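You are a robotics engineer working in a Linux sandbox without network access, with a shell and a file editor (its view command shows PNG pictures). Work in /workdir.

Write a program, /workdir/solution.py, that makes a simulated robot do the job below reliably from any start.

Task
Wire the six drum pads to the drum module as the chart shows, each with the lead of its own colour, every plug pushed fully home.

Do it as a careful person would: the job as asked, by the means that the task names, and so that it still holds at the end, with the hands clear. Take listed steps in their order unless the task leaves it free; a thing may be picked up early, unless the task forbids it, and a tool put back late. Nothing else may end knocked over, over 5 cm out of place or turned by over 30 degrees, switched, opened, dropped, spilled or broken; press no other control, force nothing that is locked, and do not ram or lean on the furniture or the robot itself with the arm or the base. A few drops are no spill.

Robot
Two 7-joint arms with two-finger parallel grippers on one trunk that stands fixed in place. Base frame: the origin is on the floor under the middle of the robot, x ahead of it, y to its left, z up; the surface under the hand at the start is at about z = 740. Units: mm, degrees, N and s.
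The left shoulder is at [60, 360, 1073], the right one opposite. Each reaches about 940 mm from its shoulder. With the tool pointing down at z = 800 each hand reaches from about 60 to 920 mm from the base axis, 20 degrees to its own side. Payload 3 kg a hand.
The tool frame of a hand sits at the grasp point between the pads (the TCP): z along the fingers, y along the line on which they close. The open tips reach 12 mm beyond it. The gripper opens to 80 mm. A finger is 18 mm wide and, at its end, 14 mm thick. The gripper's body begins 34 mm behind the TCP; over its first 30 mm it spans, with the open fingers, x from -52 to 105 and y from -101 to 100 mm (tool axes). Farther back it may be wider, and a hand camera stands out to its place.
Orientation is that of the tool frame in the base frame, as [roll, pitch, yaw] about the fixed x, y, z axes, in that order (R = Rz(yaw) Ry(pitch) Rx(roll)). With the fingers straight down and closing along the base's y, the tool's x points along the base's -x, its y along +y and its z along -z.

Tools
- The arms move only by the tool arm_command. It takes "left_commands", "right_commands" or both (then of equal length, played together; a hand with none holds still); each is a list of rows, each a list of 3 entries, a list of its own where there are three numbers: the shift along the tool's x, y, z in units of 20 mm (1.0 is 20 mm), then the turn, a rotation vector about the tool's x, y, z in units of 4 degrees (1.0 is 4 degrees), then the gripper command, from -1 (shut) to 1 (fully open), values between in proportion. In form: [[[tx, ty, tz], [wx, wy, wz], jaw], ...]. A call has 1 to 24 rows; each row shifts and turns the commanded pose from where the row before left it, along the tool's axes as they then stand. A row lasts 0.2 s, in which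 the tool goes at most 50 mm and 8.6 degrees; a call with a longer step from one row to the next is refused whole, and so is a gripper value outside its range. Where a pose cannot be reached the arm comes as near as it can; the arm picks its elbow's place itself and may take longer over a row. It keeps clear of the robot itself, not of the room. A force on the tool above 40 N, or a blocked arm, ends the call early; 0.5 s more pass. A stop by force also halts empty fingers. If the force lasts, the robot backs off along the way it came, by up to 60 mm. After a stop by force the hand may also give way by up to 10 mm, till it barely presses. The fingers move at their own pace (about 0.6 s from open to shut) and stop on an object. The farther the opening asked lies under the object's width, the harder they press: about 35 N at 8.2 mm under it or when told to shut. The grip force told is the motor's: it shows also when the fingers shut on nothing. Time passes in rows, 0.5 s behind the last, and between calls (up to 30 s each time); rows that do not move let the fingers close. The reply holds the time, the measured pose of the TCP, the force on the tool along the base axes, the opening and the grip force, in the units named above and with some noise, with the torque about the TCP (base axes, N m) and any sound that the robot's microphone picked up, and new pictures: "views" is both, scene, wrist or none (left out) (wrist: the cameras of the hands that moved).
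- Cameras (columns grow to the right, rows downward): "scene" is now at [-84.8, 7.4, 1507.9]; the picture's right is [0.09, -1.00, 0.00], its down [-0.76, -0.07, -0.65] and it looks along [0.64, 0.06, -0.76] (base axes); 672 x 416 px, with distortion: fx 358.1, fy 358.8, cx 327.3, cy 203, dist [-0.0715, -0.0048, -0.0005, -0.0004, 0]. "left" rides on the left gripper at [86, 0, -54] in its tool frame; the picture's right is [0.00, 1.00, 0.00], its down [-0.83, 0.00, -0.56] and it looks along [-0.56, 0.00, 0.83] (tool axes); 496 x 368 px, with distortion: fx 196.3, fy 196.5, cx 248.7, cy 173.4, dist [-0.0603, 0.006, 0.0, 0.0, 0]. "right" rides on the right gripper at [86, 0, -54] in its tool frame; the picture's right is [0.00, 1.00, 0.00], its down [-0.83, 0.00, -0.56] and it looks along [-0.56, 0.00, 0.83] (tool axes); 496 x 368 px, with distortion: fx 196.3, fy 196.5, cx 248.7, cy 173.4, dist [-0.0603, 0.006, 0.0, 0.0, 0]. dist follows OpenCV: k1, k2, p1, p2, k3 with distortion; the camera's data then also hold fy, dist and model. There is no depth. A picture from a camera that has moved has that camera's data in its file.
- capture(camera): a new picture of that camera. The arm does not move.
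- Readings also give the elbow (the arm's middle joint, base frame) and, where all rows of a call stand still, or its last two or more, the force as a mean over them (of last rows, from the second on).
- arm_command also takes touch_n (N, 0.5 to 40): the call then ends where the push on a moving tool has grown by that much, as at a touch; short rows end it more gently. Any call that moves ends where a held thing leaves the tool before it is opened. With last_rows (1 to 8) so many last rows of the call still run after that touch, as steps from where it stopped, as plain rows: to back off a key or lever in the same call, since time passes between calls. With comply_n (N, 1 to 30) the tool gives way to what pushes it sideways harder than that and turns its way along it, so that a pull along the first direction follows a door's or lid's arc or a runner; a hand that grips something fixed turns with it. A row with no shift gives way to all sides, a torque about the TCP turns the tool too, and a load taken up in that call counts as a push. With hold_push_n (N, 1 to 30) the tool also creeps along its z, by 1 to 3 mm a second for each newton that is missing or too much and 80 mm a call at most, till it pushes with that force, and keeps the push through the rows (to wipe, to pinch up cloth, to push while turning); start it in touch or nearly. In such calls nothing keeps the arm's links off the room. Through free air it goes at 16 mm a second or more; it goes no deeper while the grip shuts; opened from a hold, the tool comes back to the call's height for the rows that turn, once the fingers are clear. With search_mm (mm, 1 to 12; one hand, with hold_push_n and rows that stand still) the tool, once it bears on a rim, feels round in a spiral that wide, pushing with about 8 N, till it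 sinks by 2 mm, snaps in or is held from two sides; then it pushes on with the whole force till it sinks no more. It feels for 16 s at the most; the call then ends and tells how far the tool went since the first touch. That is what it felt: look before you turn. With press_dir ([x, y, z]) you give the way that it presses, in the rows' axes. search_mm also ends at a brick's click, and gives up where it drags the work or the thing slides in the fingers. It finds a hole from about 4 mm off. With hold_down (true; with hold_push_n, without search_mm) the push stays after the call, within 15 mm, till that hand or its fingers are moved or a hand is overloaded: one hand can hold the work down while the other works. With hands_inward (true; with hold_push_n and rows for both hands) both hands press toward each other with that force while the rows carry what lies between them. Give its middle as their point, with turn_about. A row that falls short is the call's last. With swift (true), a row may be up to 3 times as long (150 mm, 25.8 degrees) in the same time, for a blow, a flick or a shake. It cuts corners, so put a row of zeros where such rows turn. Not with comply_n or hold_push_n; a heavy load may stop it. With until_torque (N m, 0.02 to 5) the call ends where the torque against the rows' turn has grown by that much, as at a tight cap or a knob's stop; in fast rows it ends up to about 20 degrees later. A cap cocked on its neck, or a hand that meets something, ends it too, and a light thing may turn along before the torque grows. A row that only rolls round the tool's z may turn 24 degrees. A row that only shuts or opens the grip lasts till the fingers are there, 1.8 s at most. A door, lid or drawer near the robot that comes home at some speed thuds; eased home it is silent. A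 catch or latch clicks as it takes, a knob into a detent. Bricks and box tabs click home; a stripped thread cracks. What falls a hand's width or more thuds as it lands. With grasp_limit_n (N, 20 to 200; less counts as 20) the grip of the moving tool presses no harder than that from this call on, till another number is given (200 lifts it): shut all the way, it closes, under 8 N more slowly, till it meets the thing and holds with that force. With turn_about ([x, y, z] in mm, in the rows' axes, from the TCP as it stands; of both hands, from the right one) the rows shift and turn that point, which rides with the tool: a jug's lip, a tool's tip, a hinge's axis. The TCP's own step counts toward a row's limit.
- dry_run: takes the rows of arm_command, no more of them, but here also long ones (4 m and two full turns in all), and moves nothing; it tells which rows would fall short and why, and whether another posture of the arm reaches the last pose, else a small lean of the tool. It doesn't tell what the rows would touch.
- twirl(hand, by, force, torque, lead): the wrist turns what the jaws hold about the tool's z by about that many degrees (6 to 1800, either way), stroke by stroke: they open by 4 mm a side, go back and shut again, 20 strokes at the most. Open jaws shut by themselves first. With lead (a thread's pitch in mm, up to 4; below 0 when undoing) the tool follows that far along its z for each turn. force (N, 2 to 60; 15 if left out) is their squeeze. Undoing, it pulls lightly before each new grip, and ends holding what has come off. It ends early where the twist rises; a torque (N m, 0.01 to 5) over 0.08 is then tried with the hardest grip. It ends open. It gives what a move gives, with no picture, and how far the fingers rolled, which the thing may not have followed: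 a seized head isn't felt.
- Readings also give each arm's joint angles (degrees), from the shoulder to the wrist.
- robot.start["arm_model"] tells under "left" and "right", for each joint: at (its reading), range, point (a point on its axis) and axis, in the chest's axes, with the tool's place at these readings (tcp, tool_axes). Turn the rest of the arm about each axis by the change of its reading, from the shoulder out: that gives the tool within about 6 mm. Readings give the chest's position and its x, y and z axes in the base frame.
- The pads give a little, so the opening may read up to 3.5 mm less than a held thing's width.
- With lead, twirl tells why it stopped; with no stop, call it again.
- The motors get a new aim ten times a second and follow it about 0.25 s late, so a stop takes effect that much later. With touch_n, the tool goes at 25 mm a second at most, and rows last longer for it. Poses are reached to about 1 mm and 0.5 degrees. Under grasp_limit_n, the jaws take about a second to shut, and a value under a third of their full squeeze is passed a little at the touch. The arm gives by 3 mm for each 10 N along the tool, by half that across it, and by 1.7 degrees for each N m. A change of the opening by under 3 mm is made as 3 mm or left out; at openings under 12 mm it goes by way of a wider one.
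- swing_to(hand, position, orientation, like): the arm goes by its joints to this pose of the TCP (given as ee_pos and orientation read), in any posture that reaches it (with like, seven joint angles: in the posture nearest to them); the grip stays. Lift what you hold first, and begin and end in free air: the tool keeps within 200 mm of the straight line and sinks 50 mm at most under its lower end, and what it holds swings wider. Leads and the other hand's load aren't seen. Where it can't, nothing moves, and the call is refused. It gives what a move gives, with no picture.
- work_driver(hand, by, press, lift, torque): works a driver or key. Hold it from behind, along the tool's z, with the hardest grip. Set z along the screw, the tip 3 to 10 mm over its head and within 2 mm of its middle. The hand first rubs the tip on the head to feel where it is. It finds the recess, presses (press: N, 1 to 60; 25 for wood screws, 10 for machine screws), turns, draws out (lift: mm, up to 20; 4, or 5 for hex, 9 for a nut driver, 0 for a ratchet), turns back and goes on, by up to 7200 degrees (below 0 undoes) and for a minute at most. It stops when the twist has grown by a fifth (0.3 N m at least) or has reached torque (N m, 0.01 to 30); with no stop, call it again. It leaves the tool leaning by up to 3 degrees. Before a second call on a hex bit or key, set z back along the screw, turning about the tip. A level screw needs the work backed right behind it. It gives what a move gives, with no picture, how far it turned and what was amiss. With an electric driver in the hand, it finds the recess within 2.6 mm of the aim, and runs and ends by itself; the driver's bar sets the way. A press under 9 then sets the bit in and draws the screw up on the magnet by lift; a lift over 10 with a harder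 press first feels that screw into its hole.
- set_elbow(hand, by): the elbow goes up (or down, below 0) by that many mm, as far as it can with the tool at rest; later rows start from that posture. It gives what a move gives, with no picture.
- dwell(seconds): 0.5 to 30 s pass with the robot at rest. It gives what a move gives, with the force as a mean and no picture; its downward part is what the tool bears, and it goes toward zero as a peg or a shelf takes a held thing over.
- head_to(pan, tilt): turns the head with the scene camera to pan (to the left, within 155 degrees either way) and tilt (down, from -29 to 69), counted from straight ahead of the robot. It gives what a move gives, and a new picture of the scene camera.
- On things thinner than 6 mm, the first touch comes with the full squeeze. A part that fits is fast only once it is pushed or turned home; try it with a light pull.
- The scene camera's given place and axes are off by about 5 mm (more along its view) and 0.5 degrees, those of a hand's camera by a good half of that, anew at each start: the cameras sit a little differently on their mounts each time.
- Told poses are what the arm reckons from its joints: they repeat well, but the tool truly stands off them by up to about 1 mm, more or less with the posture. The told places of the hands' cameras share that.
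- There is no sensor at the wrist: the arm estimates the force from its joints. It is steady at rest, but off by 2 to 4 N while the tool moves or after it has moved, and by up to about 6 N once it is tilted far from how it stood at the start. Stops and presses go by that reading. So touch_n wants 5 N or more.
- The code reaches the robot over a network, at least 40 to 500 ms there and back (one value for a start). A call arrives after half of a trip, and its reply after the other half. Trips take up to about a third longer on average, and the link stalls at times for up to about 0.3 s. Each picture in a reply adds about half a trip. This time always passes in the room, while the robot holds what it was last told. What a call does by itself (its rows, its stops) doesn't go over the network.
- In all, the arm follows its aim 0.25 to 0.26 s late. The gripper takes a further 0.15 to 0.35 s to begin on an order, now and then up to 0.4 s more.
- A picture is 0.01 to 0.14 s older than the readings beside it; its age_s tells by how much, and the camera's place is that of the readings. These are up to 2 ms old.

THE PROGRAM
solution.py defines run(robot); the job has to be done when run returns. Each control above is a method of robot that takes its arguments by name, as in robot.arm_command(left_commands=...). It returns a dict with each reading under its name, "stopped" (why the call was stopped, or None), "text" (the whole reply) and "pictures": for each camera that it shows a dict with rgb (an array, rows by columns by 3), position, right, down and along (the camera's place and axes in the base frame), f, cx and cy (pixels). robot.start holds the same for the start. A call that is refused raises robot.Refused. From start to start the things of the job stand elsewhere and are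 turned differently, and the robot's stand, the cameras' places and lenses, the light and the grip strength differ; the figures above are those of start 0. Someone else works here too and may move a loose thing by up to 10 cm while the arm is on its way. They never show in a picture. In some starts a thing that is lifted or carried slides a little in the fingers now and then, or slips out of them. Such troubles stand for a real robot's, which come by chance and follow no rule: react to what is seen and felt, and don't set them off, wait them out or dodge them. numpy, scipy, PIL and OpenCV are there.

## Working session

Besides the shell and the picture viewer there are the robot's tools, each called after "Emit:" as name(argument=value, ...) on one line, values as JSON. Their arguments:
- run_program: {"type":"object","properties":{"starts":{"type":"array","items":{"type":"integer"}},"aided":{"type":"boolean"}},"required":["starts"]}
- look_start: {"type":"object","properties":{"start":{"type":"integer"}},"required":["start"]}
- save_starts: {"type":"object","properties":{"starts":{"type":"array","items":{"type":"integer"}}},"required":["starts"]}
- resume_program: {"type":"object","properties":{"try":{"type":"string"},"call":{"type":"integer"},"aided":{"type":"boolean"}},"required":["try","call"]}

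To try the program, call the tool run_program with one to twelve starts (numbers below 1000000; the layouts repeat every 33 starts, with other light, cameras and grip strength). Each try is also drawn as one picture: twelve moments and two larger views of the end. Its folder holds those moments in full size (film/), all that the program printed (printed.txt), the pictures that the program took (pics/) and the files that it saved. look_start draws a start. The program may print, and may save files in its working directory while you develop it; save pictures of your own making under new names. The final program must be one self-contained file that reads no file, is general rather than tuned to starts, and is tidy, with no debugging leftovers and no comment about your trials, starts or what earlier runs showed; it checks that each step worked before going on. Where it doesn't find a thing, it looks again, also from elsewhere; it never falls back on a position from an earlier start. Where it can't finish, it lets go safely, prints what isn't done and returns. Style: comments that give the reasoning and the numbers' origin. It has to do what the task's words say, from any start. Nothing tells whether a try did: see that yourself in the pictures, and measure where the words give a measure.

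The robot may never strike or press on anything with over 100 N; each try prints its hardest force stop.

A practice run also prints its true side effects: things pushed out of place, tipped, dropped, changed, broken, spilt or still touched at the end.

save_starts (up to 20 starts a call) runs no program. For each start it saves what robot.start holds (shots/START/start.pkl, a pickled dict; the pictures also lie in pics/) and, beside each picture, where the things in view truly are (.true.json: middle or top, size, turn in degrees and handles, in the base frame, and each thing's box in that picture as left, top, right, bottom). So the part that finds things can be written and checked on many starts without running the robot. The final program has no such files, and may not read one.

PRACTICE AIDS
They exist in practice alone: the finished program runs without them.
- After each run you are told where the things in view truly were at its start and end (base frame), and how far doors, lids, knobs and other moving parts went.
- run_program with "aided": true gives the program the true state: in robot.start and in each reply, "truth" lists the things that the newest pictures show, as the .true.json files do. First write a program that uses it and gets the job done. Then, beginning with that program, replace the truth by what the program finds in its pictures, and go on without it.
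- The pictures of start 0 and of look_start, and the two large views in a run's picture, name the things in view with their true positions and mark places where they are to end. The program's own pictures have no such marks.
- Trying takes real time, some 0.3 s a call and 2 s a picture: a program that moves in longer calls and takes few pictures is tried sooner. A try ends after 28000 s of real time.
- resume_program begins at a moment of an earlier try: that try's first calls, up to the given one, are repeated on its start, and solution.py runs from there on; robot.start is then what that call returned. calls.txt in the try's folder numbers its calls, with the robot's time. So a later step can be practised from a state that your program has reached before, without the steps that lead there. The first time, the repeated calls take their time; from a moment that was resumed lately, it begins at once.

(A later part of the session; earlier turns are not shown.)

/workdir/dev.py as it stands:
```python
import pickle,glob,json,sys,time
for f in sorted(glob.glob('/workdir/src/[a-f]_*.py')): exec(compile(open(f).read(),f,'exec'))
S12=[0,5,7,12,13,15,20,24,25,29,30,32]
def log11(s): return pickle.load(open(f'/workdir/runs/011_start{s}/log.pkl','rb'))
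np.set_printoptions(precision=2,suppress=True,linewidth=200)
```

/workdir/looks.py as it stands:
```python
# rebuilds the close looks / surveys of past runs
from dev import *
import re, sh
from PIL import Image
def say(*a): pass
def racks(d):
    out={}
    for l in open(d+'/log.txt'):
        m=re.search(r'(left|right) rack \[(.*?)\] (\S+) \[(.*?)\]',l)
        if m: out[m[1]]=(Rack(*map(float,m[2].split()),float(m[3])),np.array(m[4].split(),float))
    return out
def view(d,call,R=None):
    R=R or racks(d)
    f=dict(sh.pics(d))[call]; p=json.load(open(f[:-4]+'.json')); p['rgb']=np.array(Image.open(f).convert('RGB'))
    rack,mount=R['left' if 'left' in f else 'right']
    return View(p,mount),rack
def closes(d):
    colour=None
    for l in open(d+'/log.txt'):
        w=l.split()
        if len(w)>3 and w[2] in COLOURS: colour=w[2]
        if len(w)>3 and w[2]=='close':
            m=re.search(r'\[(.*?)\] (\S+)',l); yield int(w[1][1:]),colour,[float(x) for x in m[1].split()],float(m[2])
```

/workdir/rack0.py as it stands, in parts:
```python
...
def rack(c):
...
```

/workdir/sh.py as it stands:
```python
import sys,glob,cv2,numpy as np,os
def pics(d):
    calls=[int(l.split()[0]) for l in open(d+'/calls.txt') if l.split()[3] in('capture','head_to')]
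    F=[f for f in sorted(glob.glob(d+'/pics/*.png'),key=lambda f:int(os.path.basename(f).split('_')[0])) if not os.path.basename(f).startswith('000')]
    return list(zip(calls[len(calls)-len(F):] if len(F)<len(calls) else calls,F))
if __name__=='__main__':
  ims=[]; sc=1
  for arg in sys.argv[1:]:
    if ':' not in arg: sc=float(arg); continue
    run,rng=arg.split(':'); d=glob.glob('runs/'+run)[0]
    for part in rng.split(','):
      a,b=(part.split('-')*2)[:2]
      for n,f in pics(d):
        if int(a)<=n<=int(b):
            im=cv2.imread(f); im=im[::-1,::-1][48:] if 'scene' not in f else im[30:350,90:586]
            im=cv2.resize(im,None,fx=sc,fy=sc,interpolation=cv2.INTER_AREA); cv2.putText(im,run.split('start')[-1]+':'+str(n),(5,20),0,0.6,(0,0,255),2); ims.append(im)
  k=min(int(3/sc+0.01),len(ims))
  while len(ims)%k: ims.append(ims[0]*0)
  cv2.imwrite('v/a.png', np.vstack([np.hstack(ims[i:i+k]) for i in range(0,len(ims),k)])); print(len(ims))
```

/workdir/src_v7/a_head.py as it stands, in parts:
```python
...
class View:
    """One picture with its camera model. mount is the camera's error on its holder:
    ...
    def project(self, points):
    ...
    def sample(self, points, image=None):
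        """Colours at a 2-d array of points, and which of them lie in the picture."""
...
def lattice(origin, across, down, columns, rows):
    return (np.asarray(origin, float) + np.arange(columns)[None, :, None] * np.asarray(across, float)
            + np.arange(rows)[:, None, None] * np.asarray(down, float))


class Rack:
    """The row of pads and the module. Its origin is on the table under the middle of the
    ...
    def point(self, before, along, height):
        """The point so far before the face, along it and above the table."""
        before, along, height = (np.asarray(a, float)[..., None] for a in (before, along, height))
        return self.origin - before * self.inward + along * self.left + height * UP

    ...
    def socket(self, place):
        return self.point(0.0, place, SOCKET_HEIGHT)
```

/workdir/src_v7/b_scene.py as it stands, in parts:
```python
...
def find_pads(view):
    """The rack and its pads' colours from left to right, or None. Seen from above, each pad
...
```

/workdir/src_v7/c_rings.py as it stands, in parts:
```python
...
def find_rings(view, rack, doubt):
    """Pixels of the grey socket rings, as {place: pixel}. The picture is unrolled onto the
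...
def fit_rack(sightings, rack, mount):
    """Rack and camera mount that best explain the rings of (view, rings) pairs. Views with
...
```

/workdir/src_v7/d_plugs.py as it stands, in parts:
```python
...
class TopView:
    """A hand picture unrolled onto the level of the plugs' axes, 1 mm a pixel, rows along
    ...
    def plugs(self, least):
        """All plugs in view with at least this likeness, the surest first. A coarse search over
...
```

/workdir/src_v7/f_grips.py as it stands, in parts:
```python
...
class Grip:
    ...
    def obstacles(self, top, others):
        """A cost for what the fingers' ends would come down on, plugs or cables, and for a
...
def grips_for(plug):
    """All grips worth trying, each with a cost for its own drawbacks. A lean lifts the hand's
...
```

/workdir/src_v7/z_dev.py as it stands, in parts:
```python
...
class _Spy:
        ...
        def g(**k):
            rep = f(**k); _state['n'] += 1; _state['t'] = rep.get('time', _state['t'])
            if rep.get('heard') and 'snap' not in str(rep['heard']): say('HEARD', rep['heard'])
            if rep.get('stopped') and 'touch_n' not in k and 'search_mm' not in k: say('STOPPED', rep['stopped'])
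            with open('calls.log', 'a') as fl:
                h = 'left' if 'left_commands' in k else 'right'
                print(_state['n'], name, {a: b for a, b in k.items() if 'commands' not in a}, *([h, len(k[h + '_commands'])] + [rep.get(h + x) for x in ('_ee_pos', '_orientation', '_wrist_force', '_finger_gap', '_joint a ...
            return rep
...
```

View /workdir/v/a.png

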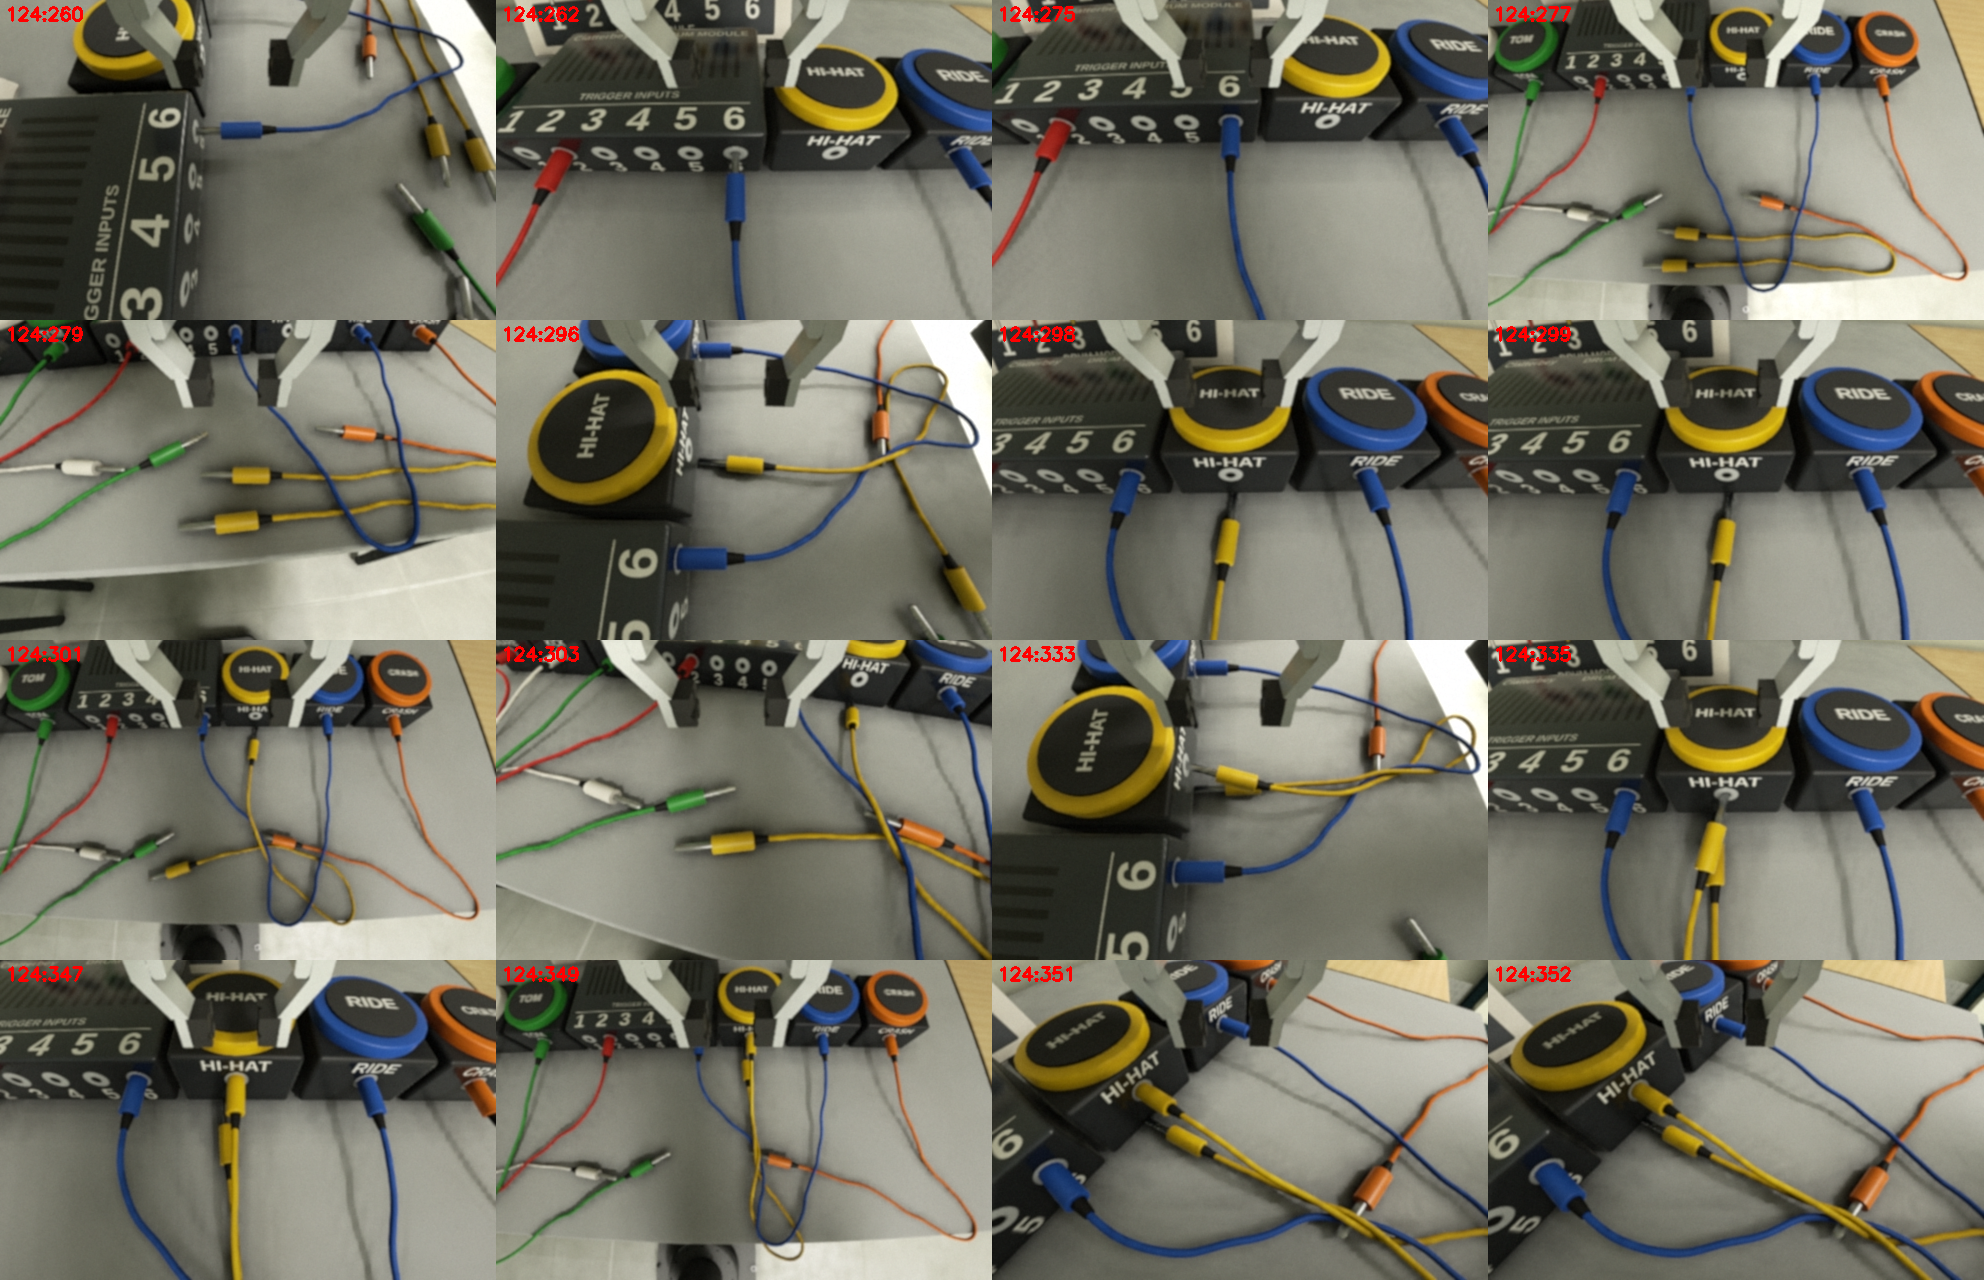

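```bash
cd /workdir && grep -h -A6 RAKE runs/027_*/log.txt | grep -v -E 'swung|turn -?[0-9]|touch|gap' | cut -c1-130 | head -30; for d in runs/027_*; do echo "${d:14} $(grep -c DRAG $d/log.txt)p $(grep -c RAKE $d/log.txt)r $(grep -c shed $d/log.txt)s $(grep -c higher $d/log.txt)h: $(grep SETBACK $d/log.txt | cut -c1-70 | awk '{print $2, $5,$6,$7,$8}' | head -5 | tr '\n' ';')"; done; cat > t20.py <<'E'
from looks import *
d='runs/027_start124'; v,rack=view(d,279)
m=rack.point(271,-75.3,7); top=TopView(v,rack,m,100,100); P=top.plugs(0.3); p=min(P,key=lambda p:np.linalg.norm(p.middle-m))
for kind in ('sides','ends'):
    print(kind,sorted((round(c+g.obstacles(top,[o for o in P if o is not p]),1),g.turned,g.lean,g.tips) for c,g in grips_for(p) if g.kind==kind)[:2])
E
python t20.py | sed 's/np.float64//g'
```

```text
  624 c379 RAKE [116. 147.] -100 at 88 0 cost 7.6
  636 c385   raked [131. 258.  15.] [ 0.  -2.   0.3]
  645 c390 green -18.0 [(array([114., 141.]), -78, 0.37)] 18.4
  650 c392 pluck cost 30.1 cover 96 score 0.41
--
   40 c20 RAKE [ 81. 136.] -92 at 72 0 cost 10.0
   54 c26   raked [139. 234.  15.] [ 1.1  0.2 -1. ]
   63 c31 red 390.0 [(array([120., 137.]), -81, 0.66), (array([ 43., 134.]), -82, 0.51)] 11.8
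   68 c33 close [ 41.9 134.4] -80 0.67 ends turned 90.0 lean 8.0 tips 9.4 0.0 0.0 cost 5.6
--
  669 c417 RAKE [54. 36.] -77 at 80 0 cost 8.6
  684 c424   raked [128. 140.  15.] [ 1.3 -1.2  3.8]
  694 c430 green -18.0 [(array([91., 37.]), -58, 0.81)] 3.4
--
  698 c432 RAKE [92. 38.] -57 at 184 0 cost 13.8
  712 c440   raked [128. 236.  19.] [0.5 0.4 2.1]
  721 c445 green -18.0 [(array([91., 34.]), -64, 0.82)] 28.7
  725 c447 pluck cost 29.0 cover 37 score 0.95
116 3p 1r 0s 2h: c397 fingers came down on;c416 fingers missed the cable;c441 plug slipped at the;
117 0p 0r 0s 0h: 
118 0p 0r 0s 0h: 
120 0p 0r 0s 0h: 
121 3p 0r 0s 0h: c254 fingers came down on;c315 plug did not snap;c364 yellow lead lies out;c369 yellow lead lies out;c374 yellow lead lies out;
122 3p 0r 0s 0h: 
123 0p 0r 0s 0h: c265 in row 10 (right;
124 2p 1r 0s 0h: c298 plug did not stay;c351 yellow plug is no;c356 yellow plug is no;c361 yellow plug is no;c366 yellow plug is no;
128 2p 0r 0s 0h: 
129 2p 0r 12s 0h: c16 sockets could not be;c46 sockets could not be;c76 sockets could not be;
131 2p 2r 0s 0h: c207 plug did not find;c259 fingers closed to 20;c268 fingers came down on;
132 3p 0r 0s 0h: 
sides [((13.0), 0.0, 0.0, 0.6), ((13.4), 0.0, 0.0, 0.6)]
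ends [((4.2), -90.0, 0.0, (10.700000000000001)), ((4.2), 90.0, 0.0, (10.700000000000001))]
```

```bash
cd /workdir && head -24 runs/027_start129/log.txt | grep -v shed | cut -c1-130; python sh.py '027_start129:5-16' 1; cat > t21.py <<'E'
from looks import *
d='runs/027_start129'; R=racks(d); P=sh.pics(d)
def V(f,m=None):
    p=json.load(open(f[:-4]+'.json')); p['rgb']=np.array(Image.open(f).convert('RGB')); return View(p,m)
for n,f in P[:3]:
    if 'scene' in f:
        r=find_pads(V(f)); print(n,r[0].origin,r[0].yaw); rack=r[0]
print(R['left'][0].origin,R['left'][1])
mount=np.zeros(6); S=[]
for n,f in P:
    if 'scene' in f or n>16: continue
    v=V(f,mount); rings=find_rings(v,rack,8 if S else 25); 
    if len(rings)>=3:
        S.append((v,rings)); rack,mount,miss=fit_rack(S,rack,mount)
    print(n,list(rings),rack.origin,round(rack.yaw,2),mount,miss if S else None, list(find_rings(V(f,R['left'][1]),R['left'][0],4)))
E
python t21.py
```

```text
    4 c2 swung [-24.1, -25.7, 0.1, 148.2, 0.1, 57.4, -24.1] [-0.3  0.2 -0.1]
    8 c4 swung [-24.2, -25.6, 0.2, 148.1, 0.1, 57.6, -24.0] [ 0.  -0.1  0. ]
   32 c16 SETBACK: the sockets could not be made out
  104 c46 SETBACK: the sockets could not be made out
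  176 c76 SETBACK: the sockets could not be made out
  247 c106 left rack [720.  -16.6 740.7] -0.023111667086479076 [ 3.3  3.4 -4.8 -0.1  0.3  0.3] 0.07939459123028314
  249 c108 swung [18.5, 24.8, 2.3, 98.4, 6.1, 75.9, 18.2] [-0.2 -0.5 -0.1]
  249 c109 turn 390.0
  249 c109 red 390.0 [(array([ 88., 110.]), -92, 0.85), (array([ 46., 107.]), -92, 0.75)] 4.8
  254 c111 close [ 46.6 107.5] -93 0.91 ends turned 90.0 lean 8.0 tips 9.4 0.0 0.0 cost 4.0
  261 c115 touch True early -0.2 [-0.5  1.3  2.3]
  263 c117 gap 30.7
9
5 [748.   -21.56 740.  ] -0.5
6 [746.   -17.56 740.  ] -0.5
[720.  -16.6 740.7] [ 3.3  3.4 -4.8 -0.1  0.3  0.3]
8 [-54.0, -90.0] [746.   -17.56 740.  ] -0.5 [0. 0. 0. 0. 0. 0.] None [390.0, 280.0, 170.0, 90.0, 54.0, 18.0, -18.0, -54.0, -90.0]
10 [] [746.   -17.56 740.  ] -0.5 [0. 0. 0. 0. 0. 0.] None [390.0, 280.0, 170.0, 90.0, 54.0]
12 [] [746.   -17.56 740.  ] -0.5 [0. 0. 0. 0. 0. 0.] None [170.0, 90.0, 54.0, 18.0, -18.0, -54.0]
14 [] [746.   -17.56 740.  ] -0.5 [0. 0. 0. 0. 0. 0.] None [390.0, 280.0, 90.0, 54.0, 18.0, -18.0, -54.0, -90.0]
16 [] [746.   -17.56 740.  ] -0.5 [0. 0. 0. 0. 0. 0.] None [390.0, 170.0, -170.0, 90.0, 54.0, 18.0, -54.0, -90.0]
```

View /workdir/v/a.png

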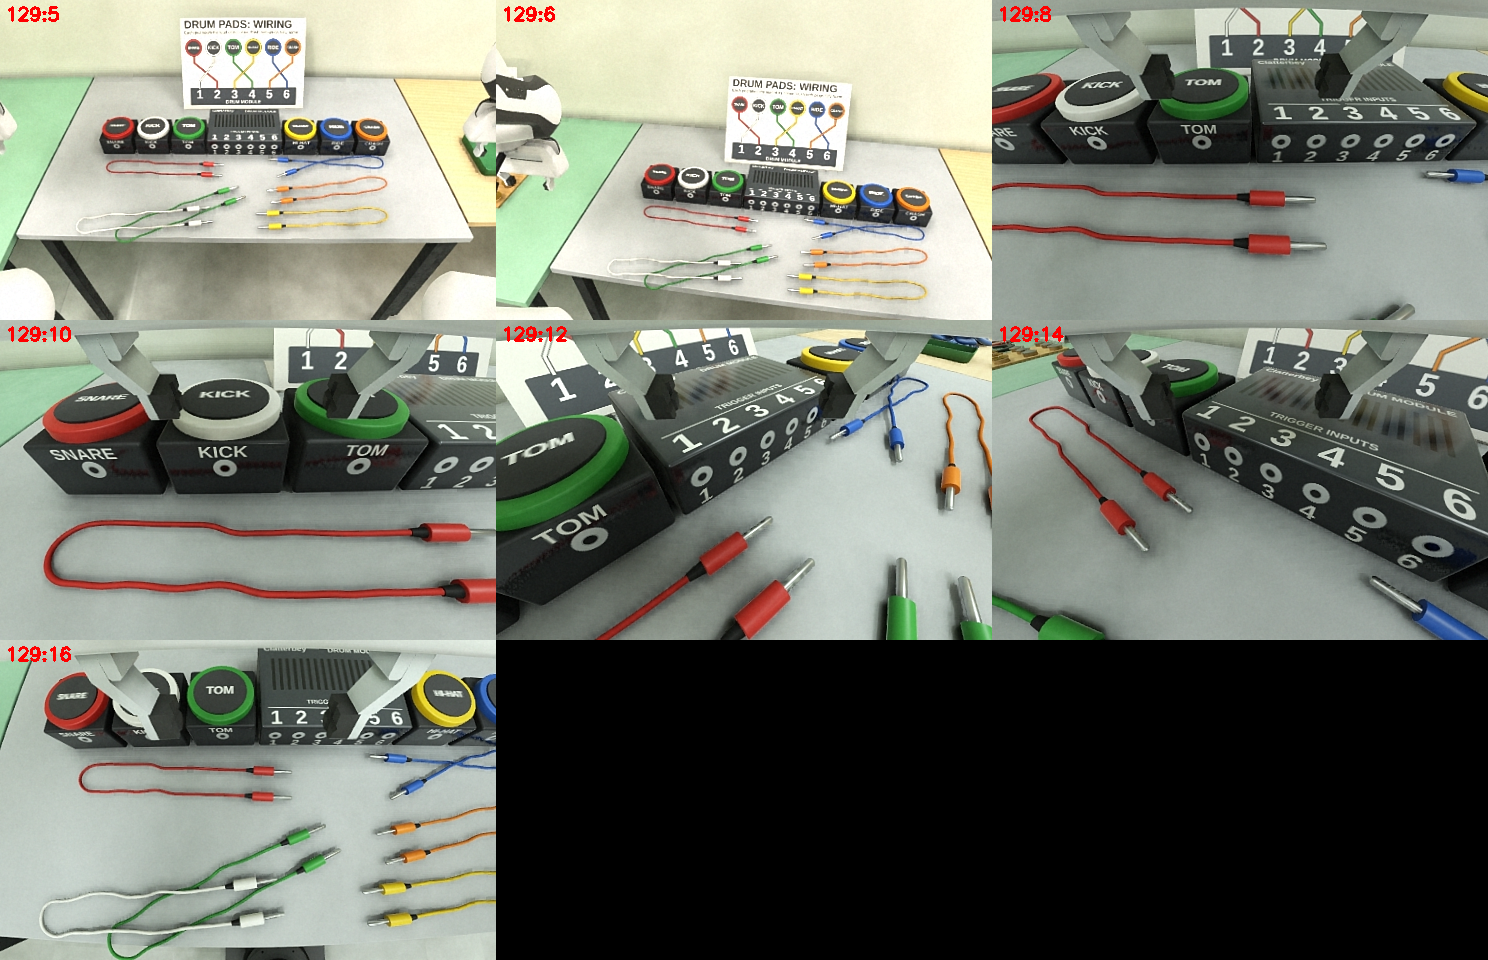

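```bash
cd /workdir && cat > t22.py <<'E'
from looks import *
def V(f,m=None):
    p=json.load(open(f[:-4]+'.json')); p['rgb']=np.array(Image.open(f).convert('RGB')); return View(p,m)
E=[]
for d in sorted(glob.glob('runs/02[247]_*')):
    R=racks(d); P=sh.pics(d); f=[f for n,f in P if 'scene' in f][-1]
    r=find_pads(V(f))[0]; t=R['left'][0]; E.append([*(r.origin-t.origin)[:2],r.yaw-t.yaw])
    v=V([f for n,f in P if 'left' in f][0]); out=[]
    for ex,ey in ((0,0),(45,0),(-45,0),(30,24),(-30,-24)):
        g=Rack(*(t.origin+(ex,ey,0)),r.yaw)
        rings=max((find_rings(v,Rack(*g.point(b,0,0),g.yaw),25) for b in (0,20,-20,40,-40)),key=len)
        ok=len(rings)>=3 and np.abs(view(d,[n for n,f in P if 'left' in f][0])[0].project(t.socket(list(rings)))-list(rings.values())).max()<2
        out.append(len(rings)*(1 if ok else -1))
    print(d[5:],out,end='; ')
E=np.array(E); print(); print(E.mean(0),E.std(0),np.abs(E).max(0))
d='runs/027_start124'; v,rack=view(d,279)
m=rack.point(271,-75.3,7); top=TopView(v,rack,m,100,100)
grid=lattice(top.corner,(0,1,0),(1,0,0),201,201); c=np.uint8(v.sample(grid)[0])[...,::-1]
im=np.hstack([c]+[np.repeat(np.uint8(255*np.clip(x,0,1))[...,None],3,2) for x in (top.cable,top.white_cable,top.tint['yellow'])])
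cv2.imwrite('v/a.png',cv2.resize(im[::-1],None,fx=2,fy=2))
E
python t22.py
```

```text
022_start26 [9, 9, 9, 9, 6]; 022_start27 [9, 9, 9, 9, 8]; 022_start28 [9, 9, 9, 9, 9]; 022_start31 [9, 9, 9, 9, 9]; 022_start33 [9, 9, 9, 9, 9]; 022_start34 [6, 7, 7, 7, 7]; 022_start55 [9, 9, 9, 9, 9]; 022_start56 [9, 9, 9, 9, 8]; 022_start68 [8, 8, 8, 8, 8]; 022_start72 [8, 9, 8, 8, 8]; 022_start80 [9, 9, 9, 9, 9]; 022_start86 [8, 8, 8, 9, 8]; 024_start102 [9, 9, 9, 9, 9]; 024_start103 [9, 9, 9, 9, 9]; 024_start104 [9, 9, 9, 9, 9]; 024_start106 [9, 9, 9, 9, 9]; 024_start107 [9, 9, 9, 9, 9]; 024_start108 [9, 9, 9, 9, 9]; 024_start109 [7, 7, 7, 7, 8]; 024_start110 [9, 9, 8, -5, 9]; 024_start111 [9, 8, 9, 9, -5]; 024_start112 [9, 9, 9, 8, 9]; 024_start114 [9, 9, 9, 9, 9]; 024_start115 [8, 8, 8, 8, 8]; 027_start116 [8, 8, 8, 8, 8]; 027_start117 [9, 9, 9, 9, 9]; 027_start118 [9, 9, 9, 9, 9]; 027_start120 [9, 9, 9, 9, 9]; 027_start121 [9, 9, 9, 9, 9]; 027_start122 [9, 9, 9, 8, 9]; 027_start123 [9, 9, 9, 10, 10]; 027_start124 [9, 9, 9, 9, 9]; 027_start128 [9, 9, 9, 9, 9]; 027_start129 [7, 6, 6, 7, 7]; 027_start131 [9, 9, 9, 9, 9]; 027_start132 [9, 9, 9, 9, 9]; 
[ 5.31  1.14 -0.07] [8.61 6.09 0.34] [26.   12.94  0.67]
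```

View /workdir/v/a.png

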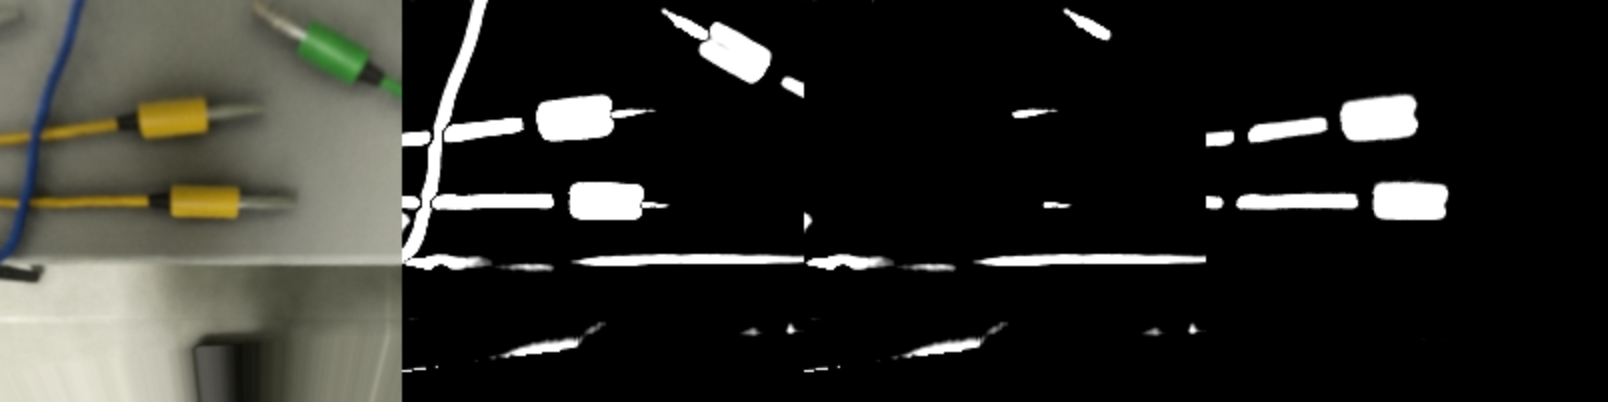

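```bash
cd /workdir && wc -l src/*.py && cat src/a_head.py src/b_scene.py src/c_rings.py
```

```text
  112 src/a_head.py
  106 src/b_scene.py
   63 src/c_rings.py
  174 src/d_plugs.py
  175 src/e_arm.py
   88 src/f_grips.py
  673 src/g_job.py
   25 src/z_dev.py
 1416 total
"""Wires six drum pads to the drum module, each with the lead of its own colour.

The head camera finds the row of pads and reads the chart. Each hand camera is then
calibrated on the socket rings. Plug by plug, a hand looks, takes the barrel from
above, checks how it sits in the fingers and feels it into its socket till it snaps.
Units are mm, degrees, N and s, in the base frame unless said otherwise.
"""
from contextlib import suppress

import cv2
import numpy as np
from scipy import ndimage
from scipy.optimize import least_squares, linear_sum_assignment
from scipy.spatial.transform import Rotation

# Sizes of the equipment, measured in close pictures and by touch.
TABLE = 740.0                   # as the task gives it; each hand refines it by touch
TABLE_DEPTH = 300.0             # from the rack's face to the table's front edge
SOCKET_HEIGHT = 36.0            # socket axes above the table
RIM_HEIGHT, RIM_BACK = 72.0, 50.0   # a pad's coloured rim: above the table, behind the face
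# Places along the front face, from the module's middle, positive to the left.
PAD_PLACES = (390.0, 280.0, 170.0, -170.0, -280.0, -390.0)
INPUT_PLACES = (90.0, 54.0, 18.0, -18.0, -54.0, -90.0)      # inputs 1 to 6
SOCKET_PLACES = PAD_PLACES + INPUT_PLACES
# A plug along its axis, from the barrel's middle: pin to +44, barrel +-16, boot to -26.
TIP, SHOULDER, BOOT_END = 44.0, 16.0, -26.0
BARREL_R, PIN_R, CABLE_R = 7.0, 3.2, 2.3
COLOURS = ('red', 'white', 'green', 'yellow', 'blue', 'orange')
UP = np.array([0.0, 0.0, 1.0])


def unit(angle):
    """Level unit vector with this heading."""
    return np.array([np.cos(np.radians(angle)), np.sin(np.radians(angle)), 0.0])


def wrap(angle):
    return (angle + 180.0) % 360.0 - 180.0


def turn(axis, angle):
    return Rotation.from_euler(axis, angle, degrees=True).as_matrix()


class View:
    """One picture with its camera model. mount is the camera's error on its holder:
    a shift and a rotation vector, both in the camera's axes."""

    def __init__(self, picture, mount=None):
        self.rgb = picture['rgb']
        self.told_place = np.array(picture['position'], float)
        u, _, vt = np.linalg.svd(np.array([picture[k] for k in ('right', 'down', 'along')], float).T)
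        self.told_axes = u @ vt
        self.focal = np.array([picture['f'], picture.get('fy', picture['f'])], float)
        self.middle = np.array([picture['cx'], picture['cy']], float)
        self.dist = np.array(picture.get('dist', np.zeros(5)), float)
        self.set_mount(np.zeros(6) if mount is None else mount)

    def set_mount(self, mount):
        self.place = self.told_place + self.told_axes @ mount[:3]
        self.axes = self.told_axes @ Rotation.from_rotvec(mount[3:], degrees=True).as_matrix()

    def project(self, points):
        q = (np.asarray(points, float) - self.place) @ self.axes
        depth = np.maximum(q[..., 2], 1e-3)
        x, y = q[..., 0] / depth, q[..., 1] / depth
        # The lens polynomial folds back far outside the picture, so its radius is capped.
        r2 = np.minimum(x * x + y * y, 3.5)
        k1, k2, p1, p2, k3 = self.dist
        gain = 1 + r2 * (k1 + r2 * (k2 + r2 * k3))
        bent = np.stack([x * gain + 2 * p1 * x * y + p2 * (r2 + 2 * x * x),
                         y * gain + p1 * (r2 + 2 * y * y) + 2 * p2 * x * y], -1)
        return bent * self.focal + self.middle

    def inside(self, pixels, margin=2):
        rows, columns = self.rgb.shape[:2]
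        u, v = pixels[..., 0], pixels[..., 1]
        return (u >= margin) & (u <= columns - 1 - margin) & (v >= margin) & (v <= rows - 1 - margin)

    def sample(self, points, image=None):
        """Colours at a 2-d array of points, and which of them lie in the picture."""
        pixels = np.clip(self.project(points), -1e4, 1e4).astype(np.float32)
        image = self.rgb if image is None else image
        values = cv2.remap(image, pixels[..., 0], pixels[..., 1], cv2.INTER_LINEAR,
                           borderMode=cv2.BORDER_REPLICATE)
        return values.astype(np.float32), self.inside(pixels)


def lattice(origin, across, down, columns, rows):
    return (np.asarray(origin, float) + np.arange(columns)[None, :, None] * np.asarray(across, float)
            + np.arange(rows)[:, None, None] * np.asarray(down, float))


class Rack:
    """The row of pads and the module. Its origin is on the table under the middle of the
    common front face; 'inward' is the way a plug goes in."""

    def __init__(self, x, y, z, yaw):
        self.origin, self.yaw = np.array([x, y, z], float), float(yaw)
        self.inward, self.left = unit(yaw), unit(yaw + 90)

    def point(self, before, along, height):
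        """The point so far before the face, along it and above the table."""
        before, along, height = (np.asarray(a, float)[..., None] for a in (before, along, height))
        return self.origin - before * self.inward + along * self.left + height * UP

    def local(self, points):
        d = np.asarray(points, float) - self.origin
        return -d @ self.inward, d @ self.left, d[..., 2]

    def socket(self, place):
        return self.point(0.0, place, SOCKET_HEIGHT)


# ---------------------------------------------------------------- pads and chart

# Hues of the leads once the grey table is taken as white, and how far each may stray.
HUES = {'red': (2, 12), 'orange': (26, 11), 'yellow': (49, 12), 'green': (120, 35), 'blue': (222, 30)}


def ramp(value, low, high):
    return np.clip((value - low) / (high - low), 0.0, 1.0)


def tints(balanced):
    """How much each pixel of a white-balanced picture has each lead's colour, 0 to 1."""
    hue, saturation, value = cv2.split(cv2.cvtColor(np.float32(balanced), cv2.COLOR_RGB2HSV))
    strong = ramp(saturation, 0.15, 0.42) * ramp(value, 0.25, 0.45)
    return {name: np.float32(strong * ramp(np.abs(wrap(hue - middle)), 1.25 * width, 0.75 * width))
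            for name, (middle, width) in HUES.items()}


def name_colours(samples):
    """Gives each of six white-balanced colours a different lead's name, or None if they
    don't sort clearly. White is the one without a hue."""
    samples = np.float32(samples)[None]
    hue, saturation, _ = cv2.cvtColor(samples, cv2.COLOR_RGB2HSV)[0].T
    saturation = saturation / max(saturation.max(), 0.1)
    misfit = np.array([2 * saturation if name == 'white' else
                       np.minimum(np.abs(wrap(hue - HUES[name][0])) / (2 * HUES[name][1]), 2)
                       + 2 * ramp(saturation, 0.3, 0.1) for name in COLOURS]).T
    rows, columns = linear_sum_assignment(misfit)
    return [COLOURS[c] for c in columns] if misfit[rows, columns].max() < 0.9 else None


def contrast(image, light, dark):
    """At each pixel, the mean under the mask light less the mean under the mask dark."""
    return cv2.filter2D(image, -1, np.float32(light / light.sum() - dark / dark.sum()))


def find_pads(view):
    """The rack and its pads' colours from left to right, or None. Seen from above, each pad
    is a black head (to 32 mm) in a bright rim (36 to 45 mm)."""
    step, columns, rows = 2.0, 800, 350
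    corner = np.array([1000.0, 800.0, TABLE + RIM_HEIGHT])
    colours, seen = view.sample(lattice(corner, (0, -step, 0), (-step, 0, 0), columns, rows))
    down, across = step * np.mgrid[-23:24, -23:24]
    radius, sector = np.hypot(down, across), np.floor(np.arctan2(down, across) * 3 / np.pi) % 6
    bright = np.log(colours.max(axis=2) + 10)
    # A rim is bright all the way round, so its dimmest sixth counts.
    match = np.min([contrast(bright, (radius > 36) & (radius < 45) & (sector == k), radius < 32) for k in range(6)], axis=0)
    match = np.clip(match, 0, 0.6) * ndimage.binary_erosion(seen, iterations=20)
    # The peaks are widened, as the camera's error stretches the row by up to 2 %.
    match = ndimage.gaussian_filter(ndimage.maximum_filter(match, 9), 2)
    best = (0.0, None)
    for yaw in np.arange(-30, 30.1, 0.5):
        shifts = np.outer(PAD_PLACES, unit(yaw + 90)) / step
        total = sum(cv2.warpAffine(match, np.float32([[1, 0, dy], [0, 1, dx]]), (columns, rows)) for dx, dy, _ in shifts)
        r, c = np.unravel_index(total.argmax(), total.shape)
        if total[r, c] > best[0]:
            x, y, _ = corner - (step * r, step * c, 0) - RIM_BACK * unit(yaw)
            best = (total[r, c], Rack(x, y, TABLE, yaw))
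    score, rack = best
    if score < 0.25 * len(PAD_PLACES):
        return None
    table = view.sample(lattice(rack.point(30, 300, 0), -5 * rack.left, -5 * rack.inward, 120, 40))[0]
    circle = 40.5 * np.array([unit(angle) for angle in range(0, 360, 6)])
    rims = []
    for middle in rack.point(-RIM_BACK, PAD_PLACES, RIM_HEIGHT):
        # Of the circles near the place expected, the one that is bright all round is the rim.
        near = lattice(middle - (10, 10, 0), (2, 0, 0), (0, 2, 0), 11, 11).reshape(-1, 1, 3)
        circles = view.sample(near + circle)[0]
        rims.append(circles[np.percentile(circles.max(axis=2), 10, axis=1).argmax()].mean(axis=0))
    names = name_colours(rims / np.median(table, axis=(0, 1)))
    return names and (rack, names)


def read_chart(view, rack):
    """The colours of the chart's lines where they end at inputs 1 to 6, or None. The chart
    stands behind the module; its inputs are six equal cells of a dark strip on white."""
    step = 2.0
    colours, _ = view.sample(lattice(rack.point(-170, 340, 300), -step * rack.left, -step * UP, 340, 190))
    bright = np.log(colours.mean(axis=2) + 10)
    down, across = step * np.mgrid[-36:37, -105:106]
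    best = (0.0,)
    for width in range(300, 375, 6):
        for slant in np.arange(-9, 9.1, 1.5):
            (cos, sin, _) = unit(slant)
            u, v = across * cos + down * sin, down * cos - across * sin
            beyond, beside = np.abs(u) - width / 2, (v > 0) & (v < 40)
            match = (contrast(bright, (beyond < 0) & (v < 0) & (v > -10), (beyond < 0) & (v > 0) & (v < 10))
                     + contrast(bright, beside & (beyond > 0) & (beyond < 10), beside & (beyond < 0) & (beyond > -10))) / 2
            if match.max() > best[0]:
                best = (match.max(), np.unravel_index(match.argmax(), match.shape), width, cos, sin)
    if best[0] < 0.5:
        return None
    _, (row, column), width, cos, sin = best
    ends = []
    for number in range(6):
        # The lines run straight down for their last 20 mm.
        v, u = np.mgrid[-20:-4, -20:21]
        u = u + (number - 2.5) * width / 6
        where = [row + (u * sin + v * cos) / step, column + (u * cos - v * sin) / step]
        cell = np.stack([ndimage.map_coordinates(colours[..., k], where, order=1, mode='nearest').mean(axis=0)
                         for k in range(3)], -1)
        cell = cell / np.maximum(np.median(cell, axis=0), 1)
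        ends.append(cell[np.ptp(cell, axis=1).argmax()])
    return name_colours(ends)


# ---------------------------------------------------------------- socket rings

def peak_offset(before, at, after):
    """Top of the parabola through three neighbouring samples."""
    bend = before - 2 * at + after
    return 0.5 * (before - after) / bend if bend < 0 else 0.0


def find_rings(view, rack, doubt):
    """Pixels of the grey socket rings, as {place: pixel}. The picture is unrolled onto the
    front face, where every ring is the same circle (19 mm, with an 8 mm hole). doubt is how
    far the rack may stand from where it is thought to be."""
    half_width, half_height, size = 450, 55, 12
    grid = lattice(rack.point(0, half_width, SOCKET_HEIGHT + half_height), -rack.left, -UP,
                   2 * half_width + 1, 2 * half_height + 1)
    colours, seen = view.sample(grid)
    radius = np.hypot(*np.mgrid[-size:size + 1, -size:size + 1])
    ring = cv2.GaussianBlur(((radius > 4) & (radius < 9.5)).astype(np.float32), (0, 0), 0.8)
    match = np.pad(cv2.matchTemplate(colours.min(axis=2), ring, cv2.TM_CCOEFF_NORMED), size)
    match[~ndimage.binary_erosion(seen, iterations=size)] = 0
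    # First the shift of the whole rack is voted on, which keeps digits and neighbours out.
    # A ring that stands off the assumed face shows where its line of sight meets that face.
    before, aside = np.mgrid[-doubt:doubt + 1, -doubt:doubt + 1].reshape(2, -1, 1)
    eye_before, eye_along, eye_height = rack.local(view.place)
    stretch = eye_before / (eye_before - before)
    rows = half_height + (eye_height - SOCKET_HEIGHT) * (stretch - 1) + np.zeros(len(SOCKET_PLACES))
    columns = half_width - eye_along - (np.array(SOCKET_PLACES) + aside - eye_along) * stretch
    sure = ndimage.gaussian_filter(ndimage.maximum_filter(np.maximum(match - 0.5, 0), 5), 1.5)
    best = ndimage.map_coordinates(sure, [rows, columns], order=1).sum(axis=1).argmax()
    found = {}
    for place, r, c in zip(SOCKET_PLACES, np.rint(rows[best]).astype(int), np.rint(columns[best]).astype(int)):
        near = match[max(r - 5, 0):r + 6, max(c - 5, 0):c + 6]
        if near.shape != (11, 11):
            continue
        i, j = np.unravel_index(near.argmax(), near.shape)
        if near[i, j] < 0.72 or min(i, j) == 0 or max(i, j) == 10:
            continue
        drop = r + i - 5 + peak_offset(*near[i - 1:i + 2, j]) - half_height
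        along = half_width - (c + j - 5 + peak_offset(*near[i, j - 1:j + 2]))
        found[place] = view.project(rack.point(0, along, SOCKET_HEIGHT - drop))
    return found


def fit_rack(sightings, rack, mount):
    """Rack and camera mount that best explain the rings of (view, rings) pairs. Views with
    the hand turned and leant in different ways tell the two apart. Returns them with the
    typical miss in pixels."""
    def misses(x):
        trial = Rack(*x[:4])
        out = []
        for view, rings in sightings:
            view.set_mount(x[4:])
            out.append((view.project(trial.socket(list(rings))) - list(rings.values())).ravel())
        return np.concatenate(out)

    def cost(x):
        # The task puts a hand camera within about 3 mm and 0.3 degrees of its told pose.
        return np.concatenate([misses(x) / 0.4, x[4:7] / 3.0, x[7:] / 0.3, [(x[2] - TABLE) / 1.5]])

    x = least_squares(cost, [*rack.origin, rack.yaw, *mount], loss='soft_l1', f_scale=1.5).x
    return Rack(*x[:4]), x[4:], float(np.median(np.abs(misses(x))))
```

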